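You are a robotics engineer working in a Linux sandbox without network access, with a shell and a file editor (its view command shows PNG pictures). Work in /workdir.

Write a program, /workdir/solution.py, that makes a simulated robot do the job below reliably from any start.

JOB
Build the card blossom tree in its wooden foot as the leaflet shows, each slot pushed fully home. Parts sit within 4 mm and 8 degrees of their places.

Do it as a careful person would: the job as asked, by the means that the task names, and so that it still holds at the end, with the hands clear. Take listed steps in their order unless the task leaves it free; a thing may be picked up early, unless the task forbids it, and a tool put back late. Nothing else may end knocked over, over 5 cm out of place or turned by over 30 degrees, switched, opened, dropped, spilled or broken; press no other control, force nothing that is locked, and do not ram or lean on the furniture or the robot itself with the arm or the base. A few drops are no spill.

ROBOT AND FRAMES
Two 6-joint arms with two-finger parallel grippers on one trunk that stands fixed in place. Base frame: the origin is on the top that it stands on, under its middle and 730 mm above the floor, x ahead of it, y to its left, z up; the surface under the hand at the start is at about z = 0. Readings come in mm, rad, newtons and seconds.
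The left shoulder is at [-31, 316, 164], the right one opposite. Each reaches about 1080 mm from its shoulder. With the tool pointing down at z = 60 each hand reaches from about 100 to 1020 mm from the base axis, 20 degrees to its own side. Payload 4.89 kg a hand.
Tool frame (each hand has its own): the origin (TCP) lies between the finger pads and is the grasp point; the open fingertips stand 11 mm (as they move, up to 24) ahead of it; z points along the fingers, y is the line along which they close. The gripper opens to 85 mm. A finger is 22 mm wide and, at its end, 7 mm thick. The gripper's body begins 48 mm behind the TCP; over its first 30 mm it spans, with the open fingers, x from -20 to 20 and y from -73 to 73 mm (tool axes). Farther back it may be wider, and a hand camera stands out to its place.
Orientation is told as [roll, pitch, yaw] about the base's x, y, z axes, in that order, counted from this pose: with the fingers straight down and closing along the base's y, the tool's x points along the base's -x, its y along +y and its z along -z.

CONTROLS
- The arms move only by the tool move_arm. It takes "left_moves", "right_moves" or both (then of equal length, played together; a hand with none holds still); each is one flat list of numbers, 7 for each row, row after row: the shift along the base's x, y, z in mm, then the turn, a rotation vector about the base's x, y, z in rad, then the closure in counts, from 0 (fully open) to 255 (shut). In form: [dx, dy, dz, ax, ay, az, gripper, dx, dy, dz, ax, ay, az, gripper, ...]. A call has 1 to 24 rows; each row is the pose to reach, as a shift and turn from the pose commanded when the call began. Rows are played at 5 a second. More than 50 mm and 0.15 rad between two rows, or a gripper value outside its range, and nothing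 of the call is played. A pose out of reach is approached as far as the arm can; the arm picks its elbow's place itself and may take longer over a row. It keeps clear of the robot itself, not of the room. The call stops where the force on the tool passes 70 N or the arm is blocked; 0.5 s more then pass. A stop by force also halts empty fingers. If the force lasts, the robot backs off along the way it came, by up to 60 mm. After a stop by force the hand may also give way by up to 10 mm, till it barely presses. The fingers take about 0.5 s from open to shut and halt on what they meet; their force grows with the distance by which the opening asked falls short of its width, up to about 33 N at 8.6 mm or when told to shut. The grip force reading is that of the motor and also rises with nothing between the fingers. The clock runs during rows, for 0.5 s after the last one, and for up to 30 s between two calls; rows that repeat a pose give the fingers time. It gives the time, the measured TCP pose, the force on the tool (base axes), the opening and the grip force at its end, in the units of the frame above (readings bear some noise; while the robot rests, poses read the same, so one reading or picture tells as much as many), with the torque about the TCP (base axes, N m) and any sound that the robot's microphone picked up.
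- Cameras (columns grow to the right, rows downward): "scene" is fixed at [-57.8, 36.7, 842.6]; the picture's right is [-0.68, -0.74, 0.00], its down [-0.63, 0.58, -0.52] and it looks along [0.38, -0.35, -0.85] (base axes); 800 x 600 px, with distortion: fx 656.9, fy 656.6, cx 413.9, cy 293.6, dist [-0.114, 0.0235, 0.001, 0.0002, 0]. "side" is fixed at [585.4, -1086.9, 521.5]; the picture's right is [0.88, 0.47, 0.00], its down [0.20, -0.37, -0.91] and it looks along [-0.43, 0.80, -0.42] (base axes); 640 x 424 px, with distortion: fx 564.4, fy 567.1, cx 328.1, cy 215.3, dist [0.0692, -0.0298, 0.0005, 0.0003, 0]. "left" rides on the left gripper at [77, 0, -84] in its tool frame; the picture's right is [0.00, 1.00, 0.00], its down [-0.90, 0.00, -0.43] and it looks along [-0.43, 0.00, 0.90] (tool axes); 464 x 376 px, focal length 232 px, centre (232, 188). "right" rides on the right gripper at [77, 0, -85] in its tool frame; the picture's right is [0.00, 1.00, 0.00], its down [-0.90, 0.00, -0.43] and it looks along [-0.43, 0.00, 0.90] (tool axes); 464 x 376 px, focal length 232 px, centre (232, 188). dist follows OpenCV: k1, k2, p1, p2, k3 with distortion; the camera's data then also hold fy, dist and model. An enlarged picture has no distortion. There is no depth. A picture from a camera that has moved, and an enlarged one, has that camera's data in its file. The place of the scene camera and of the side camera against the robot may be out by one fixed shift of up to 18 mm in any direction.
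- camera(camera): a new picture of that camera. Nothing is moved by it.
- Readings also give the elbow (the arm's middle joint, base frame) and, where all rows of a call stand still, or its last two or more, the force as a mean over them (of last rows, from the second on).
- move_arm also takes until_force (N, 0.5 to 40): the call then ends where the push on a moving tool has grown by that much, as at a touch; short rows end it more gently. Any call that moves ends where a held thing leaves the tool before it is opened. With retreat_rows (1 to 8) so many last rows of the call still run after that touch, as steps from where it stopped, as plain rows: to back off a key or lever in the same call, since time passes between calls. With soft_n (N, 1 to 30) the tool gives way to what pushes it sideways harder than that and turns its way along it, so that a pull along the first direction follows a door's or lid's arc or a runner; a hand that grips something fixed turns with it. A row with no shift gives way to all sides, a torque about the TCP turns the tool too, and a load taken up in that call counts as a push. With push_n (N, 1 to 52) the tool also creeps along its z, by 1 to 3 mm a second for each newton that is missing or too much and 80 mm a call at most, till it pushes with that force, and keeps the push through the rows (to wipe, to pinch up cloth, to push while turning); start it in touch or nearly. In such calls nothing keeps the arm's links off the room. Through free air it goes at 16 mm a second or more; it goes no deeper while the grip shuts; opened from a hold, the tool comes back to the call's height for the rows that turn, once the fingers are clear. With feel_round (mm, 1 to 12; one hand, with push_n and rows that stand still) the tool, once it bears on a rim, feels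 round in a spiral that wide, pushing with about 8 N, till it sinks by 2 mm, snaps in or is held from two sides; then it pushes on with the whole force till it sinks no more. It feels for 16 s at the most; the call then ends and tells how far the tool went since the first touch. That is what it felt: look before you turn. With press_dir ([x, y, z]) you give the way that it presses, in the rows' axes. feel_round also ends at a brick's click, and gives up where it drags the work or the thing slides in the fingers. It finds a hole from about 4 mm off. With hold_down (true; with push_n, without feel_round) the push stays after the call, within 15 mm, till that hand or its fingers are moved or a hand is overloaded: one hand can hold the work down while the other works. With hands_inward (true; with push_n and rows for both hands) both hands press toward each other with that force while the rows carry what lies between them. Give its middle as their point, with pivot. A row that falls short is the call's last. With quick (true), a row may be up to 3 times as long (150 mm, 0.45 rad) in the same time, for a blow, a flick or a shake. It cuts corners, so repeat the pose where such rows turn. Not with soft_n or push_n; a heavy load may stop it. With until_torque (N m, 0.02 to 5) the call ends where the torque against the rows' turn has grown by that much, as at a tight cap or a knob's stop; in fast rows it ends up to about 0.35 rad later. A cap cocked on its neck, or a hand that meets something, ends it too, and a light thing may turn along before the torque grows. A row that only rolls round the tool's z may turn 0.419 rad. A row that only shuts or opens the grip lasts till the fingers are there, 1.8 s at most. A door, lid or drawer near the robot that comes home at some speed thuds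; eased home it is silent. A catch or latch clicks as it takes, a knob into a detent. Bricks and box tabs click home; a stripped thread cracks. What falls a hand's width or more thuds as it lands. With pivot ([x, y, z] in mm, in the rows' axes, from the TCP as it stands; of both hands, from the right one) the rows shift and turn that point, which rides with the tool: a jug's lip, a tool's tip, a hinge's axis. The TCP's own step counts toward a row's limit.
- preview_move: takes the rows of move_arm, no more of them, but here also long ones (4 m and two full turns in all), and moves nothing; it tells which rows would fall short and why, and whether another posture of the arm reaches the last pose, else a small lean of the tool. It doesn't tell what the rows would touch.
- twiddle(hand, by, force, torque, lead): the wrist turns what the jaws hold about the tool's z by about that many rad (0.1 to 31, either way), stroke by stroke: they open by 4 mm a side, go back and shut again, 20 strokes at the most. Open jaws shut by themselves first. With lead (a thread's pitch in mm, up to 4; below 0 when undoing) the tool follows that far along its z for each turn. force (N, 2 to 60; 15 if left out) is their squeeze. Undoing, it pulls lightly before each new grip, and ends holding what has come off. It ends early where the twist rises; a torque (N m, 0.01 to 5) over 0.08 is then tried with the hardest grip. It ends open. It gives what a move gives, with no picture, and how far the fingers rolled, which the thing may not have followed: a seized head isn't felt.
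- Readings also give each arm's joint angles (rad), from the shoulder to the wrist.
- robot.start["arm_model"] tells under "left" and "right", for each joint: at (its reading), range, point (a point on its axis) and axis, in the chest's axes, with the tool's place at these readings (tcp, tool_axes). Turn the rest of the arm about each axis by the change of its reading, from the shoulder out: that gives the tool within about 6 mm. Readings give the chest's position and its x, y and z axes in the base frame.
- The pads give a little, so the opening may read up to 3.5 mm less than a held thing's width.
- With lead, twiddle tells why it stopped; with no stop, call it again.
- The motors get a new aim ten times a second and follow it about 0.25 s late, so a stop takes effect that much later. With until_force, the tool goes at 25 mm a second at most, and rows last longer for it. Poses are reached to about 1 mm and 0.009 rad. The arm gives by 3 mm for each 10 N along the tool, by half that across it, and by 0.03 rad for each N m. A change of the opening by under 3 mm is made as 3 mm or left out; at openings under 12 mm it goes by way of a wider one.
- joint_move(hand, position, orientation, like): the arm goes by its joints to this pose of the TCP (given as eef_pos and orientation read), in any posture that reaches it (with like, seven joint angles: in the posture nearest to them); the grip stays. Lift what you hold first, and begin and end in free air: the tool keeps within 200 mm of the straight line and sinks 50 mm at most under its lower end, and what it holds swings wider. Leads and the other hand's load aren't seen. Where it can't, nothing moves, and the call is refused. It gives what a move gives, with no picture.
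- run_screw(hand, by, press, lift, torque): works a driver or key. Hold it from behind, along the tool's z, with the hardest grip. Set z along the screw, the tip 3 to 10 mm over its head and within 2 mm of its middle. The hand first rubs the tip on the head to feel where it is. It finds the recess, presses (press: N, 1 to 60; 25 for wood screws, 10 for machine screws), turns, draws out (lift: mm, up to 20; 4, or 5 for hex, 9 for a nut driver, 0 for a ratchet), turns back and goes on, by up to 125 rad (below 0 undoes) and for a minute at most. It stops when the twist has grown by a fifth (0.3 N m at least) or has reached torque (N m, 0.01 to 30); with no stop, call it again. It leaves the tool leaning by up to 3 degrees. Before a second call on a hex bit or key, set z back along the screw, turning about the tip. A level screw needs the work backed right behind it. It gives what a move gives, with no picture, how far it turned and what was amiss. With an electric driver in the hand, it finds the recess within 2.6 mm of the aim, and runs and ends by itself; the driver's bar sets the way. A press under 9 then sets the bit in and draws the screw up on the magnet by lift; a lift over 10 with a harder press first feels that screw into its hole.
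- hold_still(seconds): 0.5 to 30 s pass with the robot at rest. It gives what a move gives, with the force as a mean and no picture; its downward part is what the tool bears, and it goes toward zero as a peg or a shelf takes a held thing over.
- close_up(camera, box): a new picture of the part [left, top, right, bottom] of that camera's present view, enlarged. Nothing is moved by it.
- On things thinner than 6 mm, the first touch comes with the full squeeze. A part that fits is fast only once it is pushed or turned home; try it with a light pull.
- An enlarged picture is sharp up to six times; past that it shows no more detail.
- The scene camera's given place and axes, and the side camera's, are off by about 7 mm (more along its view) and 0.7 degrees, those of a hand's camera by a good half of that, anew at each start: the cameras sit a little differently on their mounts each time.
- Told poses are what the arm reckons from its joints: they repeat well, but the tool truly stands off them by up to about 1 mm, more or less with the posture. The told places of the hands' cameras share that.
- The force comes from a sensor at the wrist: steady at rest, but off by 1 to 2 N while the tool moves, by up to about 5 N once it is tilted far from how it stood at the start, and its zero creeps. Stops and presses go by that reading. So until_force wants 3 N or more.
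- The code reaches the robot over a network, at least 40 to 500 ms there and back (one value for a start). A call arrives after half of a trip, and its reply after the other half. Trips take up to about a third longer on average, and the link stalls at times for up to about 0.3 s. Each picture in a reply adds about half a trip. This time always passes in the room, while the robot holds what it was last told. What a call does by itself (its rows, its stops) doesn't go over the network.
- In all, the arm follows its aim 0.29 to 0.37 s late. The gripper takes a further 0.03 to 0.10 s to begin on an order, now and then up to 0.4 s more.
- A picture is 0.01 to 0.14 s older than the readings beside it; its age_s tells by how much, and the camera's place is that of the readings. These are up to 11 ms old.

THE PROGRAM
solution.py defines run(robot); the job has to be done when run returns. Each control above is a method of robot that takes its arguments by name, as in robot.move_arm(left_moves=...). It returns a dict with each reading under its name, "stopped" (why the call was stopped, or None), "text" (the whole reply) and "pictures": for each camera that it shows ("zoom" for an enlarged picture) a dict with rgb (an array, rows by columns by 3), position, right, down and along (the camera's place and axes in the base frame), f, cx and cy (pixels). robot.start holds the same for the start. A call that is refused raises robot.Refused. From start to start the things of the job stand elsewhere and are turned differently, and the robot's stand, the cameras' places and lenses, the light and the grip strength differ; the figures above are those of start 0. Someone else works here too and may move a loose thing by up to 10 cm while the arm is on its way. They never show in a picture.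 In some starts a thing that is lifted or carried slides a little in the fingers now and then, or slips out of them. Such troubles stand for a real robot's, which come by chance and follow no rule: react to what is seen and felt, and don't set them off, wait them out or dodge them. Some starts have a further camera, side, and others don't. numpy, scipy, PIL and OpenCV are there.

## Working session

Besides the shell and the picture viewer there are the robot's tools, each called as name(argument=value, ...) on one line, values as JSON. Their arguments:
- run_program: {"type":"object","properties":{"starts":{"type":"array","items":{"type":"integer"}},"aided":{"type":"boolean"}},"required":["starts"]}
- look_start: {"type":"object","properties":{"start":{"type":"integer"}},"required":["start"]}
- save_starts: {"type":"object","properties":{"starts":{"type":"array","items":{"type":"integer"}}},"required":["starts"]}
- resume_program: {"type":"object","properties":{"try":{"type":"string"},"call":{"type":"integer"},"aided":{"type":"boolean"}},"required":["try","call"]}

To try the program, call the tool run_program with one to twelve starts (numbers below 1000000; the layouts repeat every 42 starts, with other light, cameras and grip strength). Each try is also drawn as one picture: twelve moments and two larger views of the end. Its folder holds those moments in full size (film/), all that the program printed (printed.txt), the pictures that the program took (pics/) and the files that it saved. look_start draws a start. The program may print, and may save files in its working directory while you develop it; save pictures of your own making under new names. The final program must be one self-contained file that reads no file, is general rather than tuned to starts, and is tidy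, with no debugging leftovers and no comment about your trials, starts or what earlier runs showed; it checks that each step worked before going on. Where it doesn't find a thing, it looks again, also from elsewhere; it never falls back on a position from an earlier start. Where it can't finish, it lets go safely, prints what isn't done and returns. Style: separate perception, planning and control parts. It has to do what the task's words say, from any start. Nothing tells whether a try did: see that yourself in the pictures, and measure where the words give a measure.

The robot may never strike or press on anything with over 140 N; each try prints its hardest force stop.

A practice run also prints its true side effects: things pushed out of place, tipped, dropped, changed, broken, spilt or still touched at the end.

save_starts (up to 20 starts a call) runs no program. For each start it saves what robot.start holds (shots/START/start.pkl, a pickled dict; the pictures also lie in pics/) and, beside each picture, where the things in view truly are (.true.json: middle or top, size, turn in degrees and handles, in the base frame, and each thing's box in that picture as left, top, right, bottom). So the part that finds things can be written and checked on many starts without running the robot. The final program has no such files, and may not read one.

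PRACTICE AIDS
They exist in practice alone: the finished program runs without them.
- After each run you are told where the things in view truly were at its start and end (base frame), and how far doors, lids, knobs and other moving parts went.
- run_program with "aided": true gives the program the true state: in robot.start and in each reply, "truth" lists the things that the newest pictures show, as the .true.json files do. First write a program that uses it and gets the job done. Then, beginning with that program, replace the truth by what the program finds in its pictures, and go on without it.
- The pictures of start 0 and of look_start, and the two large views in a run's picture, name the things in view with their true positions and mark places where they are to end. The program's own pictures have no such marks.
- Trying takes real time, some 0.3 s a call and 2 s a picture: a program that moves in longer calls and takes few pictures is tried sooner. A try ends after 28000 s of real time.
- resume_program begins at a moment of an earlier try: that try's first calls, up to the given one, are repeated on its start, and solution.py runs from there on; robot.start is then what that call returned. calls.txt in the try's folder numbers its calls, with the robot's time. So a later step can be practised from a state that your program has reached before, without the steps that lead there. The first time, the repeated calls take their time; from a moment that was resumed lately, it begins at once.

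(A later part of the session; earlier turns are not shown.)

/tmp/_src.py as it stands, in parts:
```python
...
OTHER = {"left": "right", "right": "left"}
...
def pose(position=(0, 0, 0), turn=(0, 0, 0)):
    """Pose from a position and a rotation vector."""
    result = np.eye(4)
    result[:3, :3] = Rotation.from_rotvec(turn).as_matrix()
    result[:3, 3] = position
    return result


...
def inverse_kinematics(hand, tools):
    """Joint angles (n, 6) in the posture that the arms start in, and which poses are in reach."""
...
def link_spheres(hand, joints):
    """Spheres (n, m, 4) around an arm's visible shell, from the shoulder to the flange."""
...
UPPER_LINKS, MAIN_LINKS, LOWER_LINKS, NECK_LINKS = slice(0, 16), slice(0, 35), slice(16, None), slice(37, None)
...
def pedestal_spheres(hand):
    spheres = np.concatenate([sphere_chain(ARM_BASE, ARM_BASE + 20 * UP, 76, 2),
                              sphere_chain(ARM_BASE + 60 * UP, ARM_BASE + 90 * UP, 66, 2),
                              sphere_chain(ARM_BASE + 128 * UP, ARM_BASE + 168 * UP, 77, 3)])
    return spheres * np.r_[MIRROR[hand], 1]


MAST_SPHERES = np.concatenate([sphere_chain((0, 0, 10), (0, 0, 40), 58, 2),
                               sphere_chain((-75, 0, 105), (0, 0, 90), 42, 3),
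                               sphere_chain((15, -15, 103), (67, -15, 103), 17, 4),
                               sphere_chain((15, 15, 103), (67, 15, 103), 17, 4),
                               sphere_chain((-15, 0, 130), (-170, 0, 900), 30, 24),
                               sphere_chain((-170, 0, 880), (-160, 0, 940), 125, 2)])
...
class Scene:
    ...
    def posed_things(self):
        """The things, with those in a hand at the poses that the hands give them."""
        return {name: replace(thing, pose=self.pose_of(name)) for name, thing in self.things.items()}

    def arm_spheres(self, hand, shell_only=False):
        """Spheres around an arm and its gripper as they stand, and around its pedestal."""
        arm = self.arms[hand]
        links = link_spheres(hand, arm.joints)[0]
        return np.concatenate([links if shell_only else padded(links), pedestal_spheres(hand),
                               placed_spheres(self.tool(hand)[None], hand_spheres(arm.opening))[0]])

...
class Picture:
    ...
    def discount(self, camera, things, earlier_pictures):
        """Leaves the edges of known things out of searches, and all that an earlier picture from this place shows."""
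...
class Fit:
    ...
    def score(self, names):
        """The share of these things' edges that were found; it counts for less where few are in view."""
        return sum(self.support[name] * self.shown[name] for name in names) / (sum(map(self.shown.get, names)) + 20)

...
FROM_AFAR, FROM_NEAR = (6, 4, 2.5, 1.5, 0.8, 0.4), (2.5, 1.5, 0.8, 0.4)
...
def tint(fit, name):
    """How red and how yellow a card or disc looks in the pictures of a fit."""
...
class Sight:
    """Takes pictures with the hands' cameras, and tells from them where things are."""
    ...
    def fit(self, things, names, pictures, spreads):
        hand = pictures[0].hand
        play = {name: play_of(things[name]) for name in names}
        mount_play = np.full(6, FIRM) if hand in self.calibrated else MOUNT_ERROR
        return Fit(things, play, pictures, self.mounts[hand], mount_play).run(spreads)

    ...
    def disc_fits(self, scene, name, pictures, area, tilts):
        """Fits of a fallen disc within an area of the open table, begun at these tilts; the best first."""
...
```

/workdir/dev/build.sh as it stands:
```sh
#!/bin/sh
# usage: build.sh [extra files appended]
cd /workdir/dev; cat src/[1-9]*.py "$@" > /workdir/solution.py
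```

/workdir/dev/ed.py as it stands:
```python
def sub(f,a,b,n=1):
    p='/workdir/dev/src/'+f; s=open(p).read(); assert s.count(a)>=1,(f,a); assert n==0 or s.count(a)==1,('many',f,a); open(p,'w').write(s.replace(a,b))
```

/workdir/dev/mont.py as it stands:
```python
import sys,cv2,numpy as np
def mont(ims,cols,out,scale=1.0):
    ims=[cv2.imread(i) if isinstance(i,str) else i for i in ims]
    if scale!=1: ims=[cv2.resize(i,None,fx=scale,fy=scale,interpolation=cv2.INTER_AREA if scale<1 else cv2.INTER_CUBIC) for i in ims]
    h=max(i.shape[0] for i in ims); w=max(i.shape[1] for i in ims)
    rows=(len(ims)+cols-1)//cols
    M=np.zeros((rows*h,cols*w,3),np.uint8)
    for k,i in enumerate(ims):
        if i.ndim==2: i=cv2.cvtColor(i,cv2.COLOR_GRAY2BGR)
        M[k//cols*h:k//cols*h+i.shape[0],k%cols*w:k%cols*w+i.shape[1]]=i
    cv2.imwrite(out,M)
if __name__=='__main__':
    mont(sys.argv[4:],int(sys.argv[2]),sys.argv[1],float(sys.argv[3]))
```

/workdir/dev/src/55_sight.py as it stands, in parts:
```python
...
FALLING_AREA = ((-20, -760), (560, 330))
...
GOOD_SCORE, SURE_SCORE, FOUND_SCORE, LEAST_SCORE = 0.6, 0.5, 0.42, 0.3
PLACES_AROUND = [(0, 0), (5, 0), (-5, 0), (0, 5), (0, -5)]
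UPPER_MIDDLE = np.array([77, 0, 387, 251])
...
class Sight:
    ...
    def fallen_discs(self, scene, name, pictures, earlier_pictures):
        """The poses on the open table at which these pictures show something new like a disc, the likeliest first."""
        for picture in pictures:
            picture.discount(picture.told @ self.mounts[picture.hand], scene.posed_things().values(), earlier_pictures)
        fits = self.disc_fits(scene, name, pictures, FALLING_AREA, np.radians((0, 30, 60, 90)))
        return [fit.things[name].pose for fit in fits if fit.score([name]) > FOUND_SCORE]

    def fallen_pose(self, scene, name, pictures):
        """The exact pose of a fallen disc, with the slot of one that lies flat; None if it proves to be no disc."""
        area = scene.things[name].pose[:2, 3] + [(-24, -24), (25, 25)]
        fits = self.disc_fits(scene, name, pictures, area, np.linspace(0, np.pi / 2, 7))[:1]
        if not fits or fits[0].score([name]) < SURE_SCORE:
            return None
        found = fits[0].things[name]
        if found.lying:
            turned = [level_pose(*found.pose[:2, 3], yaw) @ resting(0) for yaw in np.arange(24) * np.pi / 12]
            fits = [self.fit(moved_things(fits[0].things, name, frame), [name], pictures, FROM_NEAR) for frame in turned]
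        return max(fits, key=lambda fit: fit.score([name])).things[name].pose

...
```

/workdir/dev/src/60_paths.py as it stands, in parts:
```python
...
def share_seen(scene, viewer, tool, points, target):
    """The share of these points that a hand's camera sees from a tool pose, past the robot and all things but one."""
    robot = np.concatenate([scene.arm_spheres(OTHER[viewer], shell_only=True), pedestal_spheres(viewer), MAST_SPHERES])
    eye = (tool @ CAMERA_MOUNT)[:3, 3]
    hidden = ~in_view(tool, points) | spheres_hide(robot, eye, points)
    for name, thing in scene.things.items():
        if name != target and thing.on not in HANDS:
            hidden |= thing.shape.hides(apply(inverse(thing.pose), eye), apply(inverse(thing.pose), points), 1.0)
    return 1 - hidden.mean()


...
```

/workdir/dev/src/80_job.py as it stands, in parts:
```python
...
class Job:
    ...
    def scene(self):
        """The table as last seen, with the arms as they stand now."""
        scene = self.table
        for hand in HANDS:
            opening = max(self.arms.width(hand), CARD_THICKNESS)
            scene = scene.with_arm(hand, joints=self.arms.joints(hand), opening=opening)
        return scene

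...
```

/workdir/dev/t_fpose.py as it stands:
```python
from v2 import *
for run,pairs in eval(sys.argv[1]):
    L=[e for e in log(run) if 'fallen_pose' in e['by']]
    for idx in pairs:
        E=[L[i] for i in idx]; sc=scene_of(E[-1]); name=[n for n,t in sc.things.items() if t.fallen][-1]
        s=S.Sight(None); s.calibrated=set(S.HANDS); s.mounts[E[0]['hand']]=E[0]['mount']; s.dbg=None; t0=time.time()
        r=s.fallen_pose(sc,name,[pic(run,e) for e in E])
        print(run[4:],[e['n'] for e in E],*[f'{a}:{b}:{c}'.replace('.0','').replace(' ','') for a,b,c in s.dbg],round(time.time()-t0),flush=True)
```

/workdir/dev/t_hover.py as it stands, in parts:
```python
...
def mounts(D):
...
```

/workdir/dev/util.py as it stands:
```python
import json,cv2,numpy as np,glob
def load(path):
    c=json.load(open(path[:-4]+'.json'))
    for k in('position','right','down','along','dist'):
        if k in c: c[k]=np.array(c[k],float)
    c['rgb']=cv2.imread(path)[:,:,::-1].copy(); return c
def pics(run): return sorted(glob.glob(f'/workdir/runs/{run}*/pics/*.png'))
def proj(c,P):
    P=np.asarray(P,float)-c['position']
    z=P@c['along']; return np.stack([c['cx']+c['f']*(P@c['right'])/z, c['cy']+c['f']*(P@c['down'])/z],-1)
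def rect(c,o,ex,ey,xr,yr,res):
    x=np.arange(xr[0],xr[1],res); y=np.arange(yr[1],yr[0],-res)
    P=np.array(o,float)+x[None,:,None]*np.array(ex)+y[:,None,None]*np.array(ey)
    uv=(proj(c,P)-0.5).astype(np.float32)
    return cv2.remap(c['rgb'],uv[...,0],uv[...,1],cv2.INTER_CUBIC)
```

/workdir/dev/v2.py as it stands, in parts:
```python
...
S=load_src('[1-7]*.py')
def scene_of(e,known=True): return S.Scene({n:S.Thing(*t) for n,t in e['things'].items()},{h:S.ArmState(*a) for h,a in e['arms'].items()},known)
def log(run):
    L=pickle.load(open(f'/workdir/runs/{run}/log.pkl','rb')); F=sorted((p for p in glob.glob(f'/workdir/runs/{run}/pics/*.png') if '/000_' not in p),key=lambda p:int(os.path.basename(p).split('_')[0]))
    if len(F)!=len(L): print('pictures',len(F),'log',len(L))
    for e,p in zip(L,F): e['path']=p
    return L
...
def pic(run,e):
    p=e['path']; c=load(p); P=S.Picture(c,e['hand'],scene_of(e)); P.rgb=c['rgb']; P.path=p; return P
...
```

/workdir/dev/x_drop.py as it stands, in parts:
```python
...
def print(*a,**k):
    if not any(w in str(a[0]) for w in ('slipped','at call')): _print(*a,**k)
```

```bash
cd /workdir/dev; cat t_seek.py | head -30; ./py <<'E'
ims=[]
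for run,ns in (('036_start2',(0,3,4)),('036_start8',(6,)),('036_start9',(0,)),('036_start20',(0,1)),('036_start15',(4,))):
    L=[e for e in log(run) if 'examine' in e['by']]
    for i in ns:
        e=L[i]; im=cv2.imread(e['path']); cv2.putText(im,f"{run[4:]} {e['n']}",(5,20),0,.6,(0,0,255),2); ims.append(cv2.resize(im,(464,376)))
mont(ims,4,'/tmp/a.png',0.8)
E
```

```text
def test(run,lo,hi,show=False):
    full=log(run); L=[e for e in full if lo<e['n']<hi and ('overviews' in e['by'] or 'survey' in e['by'])][:8]
    B=[pic(run,x) for x in full[:8]]
    P=[pic(run,x) for x in L]; sc=scene_of(L[-1])
    s=S.Sight(None); s.calibrated={'left','right'}; s.mounts['left']=[x for x in full if x['hand']=='left'][-1]['mount']
    t=time.time(); s.fallen_discs(sc,'disc 1 of rack5',P,B); print(run,len(P),round(time.time()-t,1),*s.dbg[:6])
    if show: cv2.imwrite('/tmp/a.png',np.vstack([np.hstack([np.uint8(255*p.directed_edges.max(-1)) for p in P[k::2]]) for k in (0,1)]))
```

View /tmp/a.png

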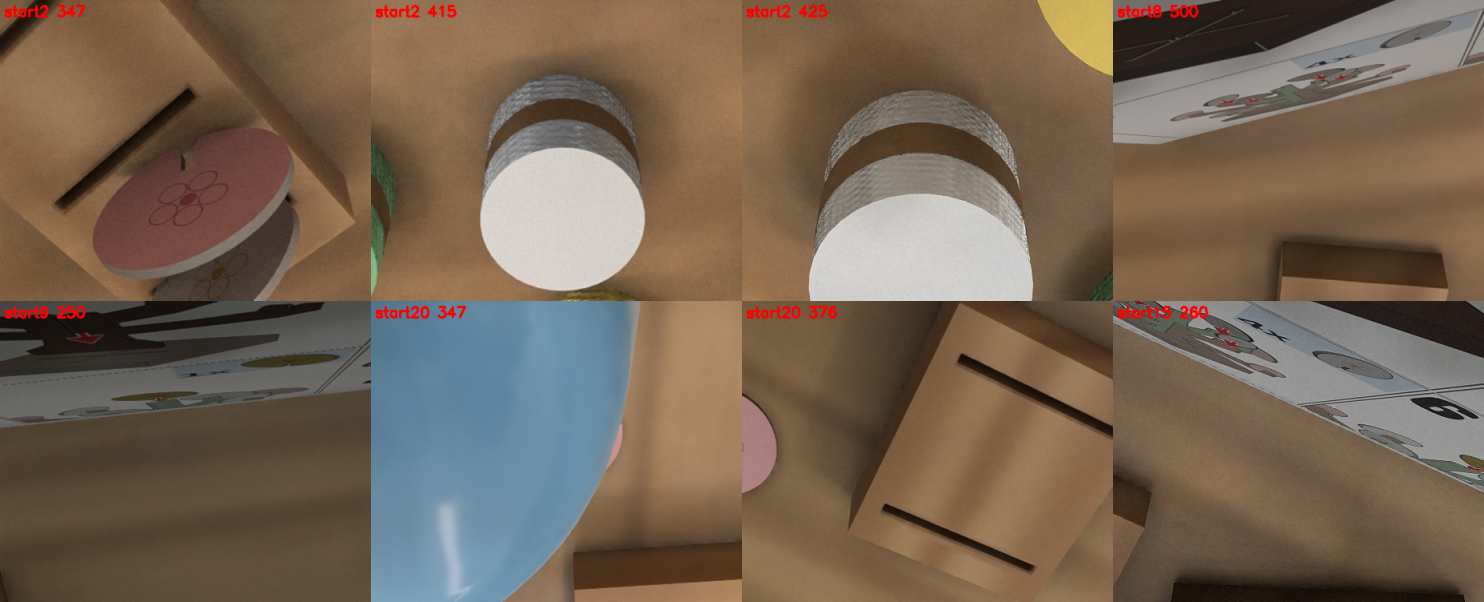

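```bash
cd /workdir/dev; cat > t_seek.py <<'E'
from v2 import *
for run in sys.argv[1:]:
    full=log(run); O=[e for e in full if 'overviews' in e['by']]; groups=[[O[0]]]
    for a,b in zip(O,O[1:]):
        if b['n']-a['n']>18: groups.append([])
        groups[-1].append(b)
    B=[pic(run,x) for x in groups[0]]; s=S.Sight(None); s.calibrated={'left','right'}; s.mounts['left']=[x for x in full if x['hand']=='left'][-1]['mount']
    sc=scene_of([e for e in full if 'glance' in e['by']][0]); C=[pic(run,e) for e in full if 'calibrate' in e['by'] and e['hand']=='left']
    f=s.fit(sc.posed_things(),[n for n in sc.things if n!='leaflet'],B+C,(0.8,))
    print(run,{c:np.median([S.tint(f,n) for n,t in sc.things.items() if t.colour==c],axis=0).round(2).tolist() for c in ('pink','white','yellow')})
    for G in groups[1:4]:
        P=[pic(run,x) for x in G[:8]]; sc=scene_of(G[-1]); name='disc 1 of rack5'
        for p in P: p.discount(p.told@s.mounts['left'],sc.posed_things().values(),B)
        fits=s.disc_fits(sc,name,P,S.FALLING_AREA,np.radians((0,30,60,90))); out=[]
        for f in fits[:3]:
            old=s.fit(f.things,[name],B,S.FROM_NEAR[2:3]); t=f.things[name]
            out.append(f"{t.pose[:3,3].round().astype(int).tolist()} {f.score([name]):.2f}/{old.score([name]):.2f} {S.tint(f,name).round(2).tolist()}".replace(', ',','))
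        print('  ',G[0]['n'],*out,sep=' | ',flush=True)
E
export OMP_NUM_THREADS=1 OPENBLAS_NUM_THREADS=1
timeout 570 python t_seek.py 036_start2 036_start8 036_start9 035_start9 > /tmp/o1 2>&1 & timeout 570 python t_seek.py 036_start20 036_start15 036_start1 035_start2 > /tmp/o2 2>&1; wait; cat /tmp/o1 /tmp/o2 | sed 's/00000*[0-9]\b//g; s/\(\.[0-9][0-9]\)[0-9]*/\1/g'
```

```text
036_start2 {'pink': [0.36, 0.23], 'white': [0.11, 0.13], 'yellow': [0.23, 0.54]}
   | 327 | [327,-100,25] 0.52/0.17 [0.34,0.19] | [328,-100,25] 0.52/0.18 [0.33,0.19] | [150,163,2] 0.39/0.39 [-0.28,0.12]
   | 389 | [155,242,2] 0.46/0.46 [0.02,0.03] | [327,-100,25] 0.52/0.22 [0.35,0.2] | [327,-100,25] 0.52/0.22 [0.35,0.2]
036_start8 {'pink': [0.33, 0.19], 'white': [0.09, 0.09], 'yellow': [0.22, 0.53]}
   | 237 | [292,-100,2] 0.62/0.16 [0.31,0.15] | [293,-96,12] 0.51/0.12 [0.31,0.15] | [291,-100,9] 0.56/0.22 [0.31,0.15]
   | 331 | [189,-54,2] 0.63/0.01 [0.29,0.13] | [475,-101,23] 0.41/0.37 [0.05,0.08] | [464,-37,19] 0.43/0.42 [0.0,0.0]
   | 458 | [202,251,2] 0.38/0.39 [0.01,0.01] | [300,-269,25] 0.35/0.02 [0.23,0.3] | [395,-200,16] 0.34/0.18 [0.25,0.23]
036_start9 {'pink': [0.32, 0.24], 'white': [0.1, 0.12], 'yellow': [0.19, 0.6]}
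   | 208 | [200,327,2] 0.38/0.39 [-0.35,0.09] | [30,-758,2] 0.33/0.31 [0.01,0.06] | [173,318,25] 0.38/0.28 [0.0,0.0]
   | 293 | [199,327,2] 0.37/0.38 [-0.35,0.09] | [32,-760,2] 0.33/0.31 [0.01,0.06] | [292,327,2] 0.32/0.32 [0.27,0.13]
   | 377 | [309,-27,2] 0.71/0.05 [0.28,0.13] | [310,-28,11] 0.60/0.05 [0.28,0.13] | [310,-28,10] 0.59/0.05 [0.28,0.13]
035_start9 {'pink': [0.33, 0.25], 'white': [0.1, 0.12], 'yellow': [0.19, 0.59]}
   | 245 | [373,53,2] 0.73/0.01 [0.28,0.14] | [422,-584,1] 0.19/0.14 [0.2,0.31] | [289,-585,2] 0.16/0.18 [0.18,0.28]
   | 366 | [397,98,16] 0.64/0.14 [0.3,0.15] | [401,99,1] 0.55/0.07 [0.3,0.15] | [398,97,17] 0.60/0.10 [0.3,0.15]
   | 420 | [399,96,15] 0.62/0.10 [0.3,0.15] | [402,99,1] 0.50/0.06 [0.3,0.15] | [201,326,1] 0.43/0.38 [-0.34,0.1]
036_start20 {'pink': [0.37, 0.25], 'white': [0.13, 0.14], 'yellow': [0.22, 0.52]}
   | 327 | [106,-547,2] 0.58/0.09 [0.29,0.14] | [116,-528,25] 0.57/0.05 [0.29,0.14] | [116,-528,25] 0.57/0.05 [0.29,0.14]
   | 387 | [105,-547,1] 0.58/0.10 [0.29,0.14] | [116,-528,25] 0.57/0.05 [0.29,0.14] | [116,-528,25] 0.57/0.05 [0.29,0.14]
   | 445 | [106,-547,2] 0.58/0.11 [0.29,0.14] | [116,-528,25] 0.57/0.06 [0.29,0.14] | [116,-528,25] 0.57/0.06 [0.29,0.14]
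036_start15 {'pink': [0.34, 0.21], 'white': [0.08, 0.1], 'yellow': [0.19, 0.52]}
   | 216 | [101,-388,1] 0.51/0.50 [0.0,0.0] | [75,-725,1] 0.37/0.34 [0.01,0.07] | [471,59,20] 0.47/0.48 [0.0,0.0]
   | 352 | [418,54,1] 0.51/0.03 [0.3,0.14] | [415,53,13] 0.55/0.04 [0.3,0.14] | [413,51,16] 0.55/0.06 [0.3,0.14]
   | 449 | [442,30,1] 0.58/0.18 [0.3,0.13] | [436,28,15] 0.51/0.07 [0.3,0.13] | [435,29,21] 0.48/0.08 [0.3,0.13]
036_start1 {'pink': [0.31, 0.23], 'white': [0.07, 0.14], 'yellow': [0.17, 0.56]}
   | 211 | [410,-211,2] 0.70/0.03 [0.24,0.13] | [198,312,2] 0.36/0.36 [-0.05,0.0] | [291,311,2] 0.32/0.33 [0.08,0.54]
   | 272 | [330,-164,2] 0.60/0.08 [0.26,0.14] | [329,-163,11] 0.52/0.04 [0.26,0.14] | [330,-163,11] 0.52/0.05 [0.26,0.14]
   | 318 | [336,-164,12] 0.52/0.03 [0.26,0.15] | [336,-164,13] 0.52/0.03 [0.26,0.15] | [338,-161,8] 0.60/0.16 [0.27,0.14]
035_start2 {'pink': [0.35, 0.23], 'white': [0.11, 0.13], 'yellow': [0.23, 0.55]}
   | 322 | [264,-478,25] 0.53/0.18 [0.3,0.19] | [264,-478,25] 0.52/0.18 [0.31,0.19] | [151,252,1] 0.40/0.43 [0.02,0.02]
   | 388 | [201,-171,17] 0.68/0.03 [0.29,0.14] | [201,-174,22] 0.58/0.03 [0.29,0.14] | [202,-174,23] 0.59/0.03 [0.29,0.14]
   | 473 | [201,-171,15] 0.67/0.03 [0.29,0.14] | [201,-171,16] 0.67/0.03 [0.29,0.14] | [202,-174,23] 0.59/0.03 [0.29,0.14]
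```

```bash
cd /workdir/dev; python - <<'E'
from ed import sub
sub('55_sight.py','''        fits = self.disc_fits(scene, name, pictures, FALLING_AREA, np.radians((0, 30, 60, 90)))
        return [fit.things[name].pose for fit in fits if fit.score([name]) > FOUND_SCORE]
''','''        fits = self.disc_fits(scene, name, pictures, FALLING_AREA, np.radians((0, 30, 60, 90)))
        earlier_scores = [self.fit(fit.things, [name], earlier_pictures, FROM_NEAR[2:3]).score([name]) for fit in fits]
        return [fit.things[name].pose for fit, earlier in zip(fits, earlier_scores)
                if fit.score([name]) > max(FOUND_SCORE, earlier + NOVELTY)]
''')
sub('55_sight.py','''PLACES_AROUND =''','''NOVELTY = 0.25
PLACES_AROUND =''')
sub('55_sight.py','''        area = scene.things[name].pose[:2, 3] + [(-24, -24), (25, 25)]
        fits = self.disc_fits(scene, name, pictures, area, np.linspace(0, np.pi / 2, 7))[:1]
''','''        spot = scene.things[name].pose[:2, 3]
        fits = self.disc_fits(scene, name, pictures, (spot - 24, spot + 25), np.linspace(0, np.pi / 2, 7))
        fits = [fit for fit in fits if np.linalg.norm(fit.things[name].pose[:2, 3] - spot) < 40][:1]
''')
sub('60_paths.py','''    robot = np.concatenate([scene.arm_spheres(OTHER[viewer], shell_only=True), pedestal_spheres(viewer), MAST_SPHERES])
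''','''    own_links = link_spheres(viewer, inverse_kinematics(viewer, tool)[0])[0, MAIN_LINKS]
    robot = np.r_[scene.arm_spheres(OTHER[viewer], shell_only=True), own_links, pedestal_spheres(viewer), MAST_SPHERES]
''')
E
export OMP_NUM_THREADS=1 OPENBLAS_NUM_THREADS=1
python t_fpose.py "[('035_start1',[(1,2),(7,8)]),('036_start20',[(0,1)])]" 2>&1 | tail -3; grep -n "dbg" src/*.py; timeout 500 python mock_drop.py 13.0 2.0 2>/dev/null; ./build.sh x_log.py
```

```text
    print(run[4:],[e['n'] for e in E],*[f'{a}:{b}:{c}'.replace('.0','').replace(' ','') for a,b,c in s.dbg],round(time.time()-t0),flush=True)
                                                                                                     ^^^^^
TypeError: 'NoneType' object is not iterable
13 0 calls 477 real 23 [ 8. 15. 51.] ['fell [127. -68.  25.] 17', 'The tree is built.']
2 0 calls 524 real 29 [16.  6. 48.] ['fell [ 342. -251.   23.] 31', 'The tree is built.']
```

```bash
cd /workdir; ls; wc -l solution.py dev/src/*.py
```

```text
dev
pics
runs
shots
solution.py
start0
summ.py
summ2.py
  2730 solution.py
   102 dev/src/10_geometry.py
   192 dev/src/20_kit.py
   144 dev/src/30_robot.py
   206 dev/src/40_scene.py
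   284 dev/src/50_edges.py
   226 dev/src/55_sight.py
   224 dev/src/60_paths.py
   608 dev/src/65_job_plan.py
   157 dev/src/70_control.py
   525 dev/src/80_job.py
  5398 total
```

```bash
cd /workdir; dev/build.sh x_log.py; tail -5 solution.py; cp -r dev/src dev/src_037
```

```text
    try: _run(spy)
    except Exception: print(traceback.format_exc()[-900:])
    finally:
        pickle.dump(LOG,open('log.pkl','wb')); pickle.dump(MOVES,open('moves.pkl','wb'))
        print(*SUM); print('min score',round(min([e['score'] for e in LOG if 'score' in e] or [0]),2),'calls',spy.n,'real',round(time.time()-t),'clock',JOB[0].arms.reading['clock'])
```

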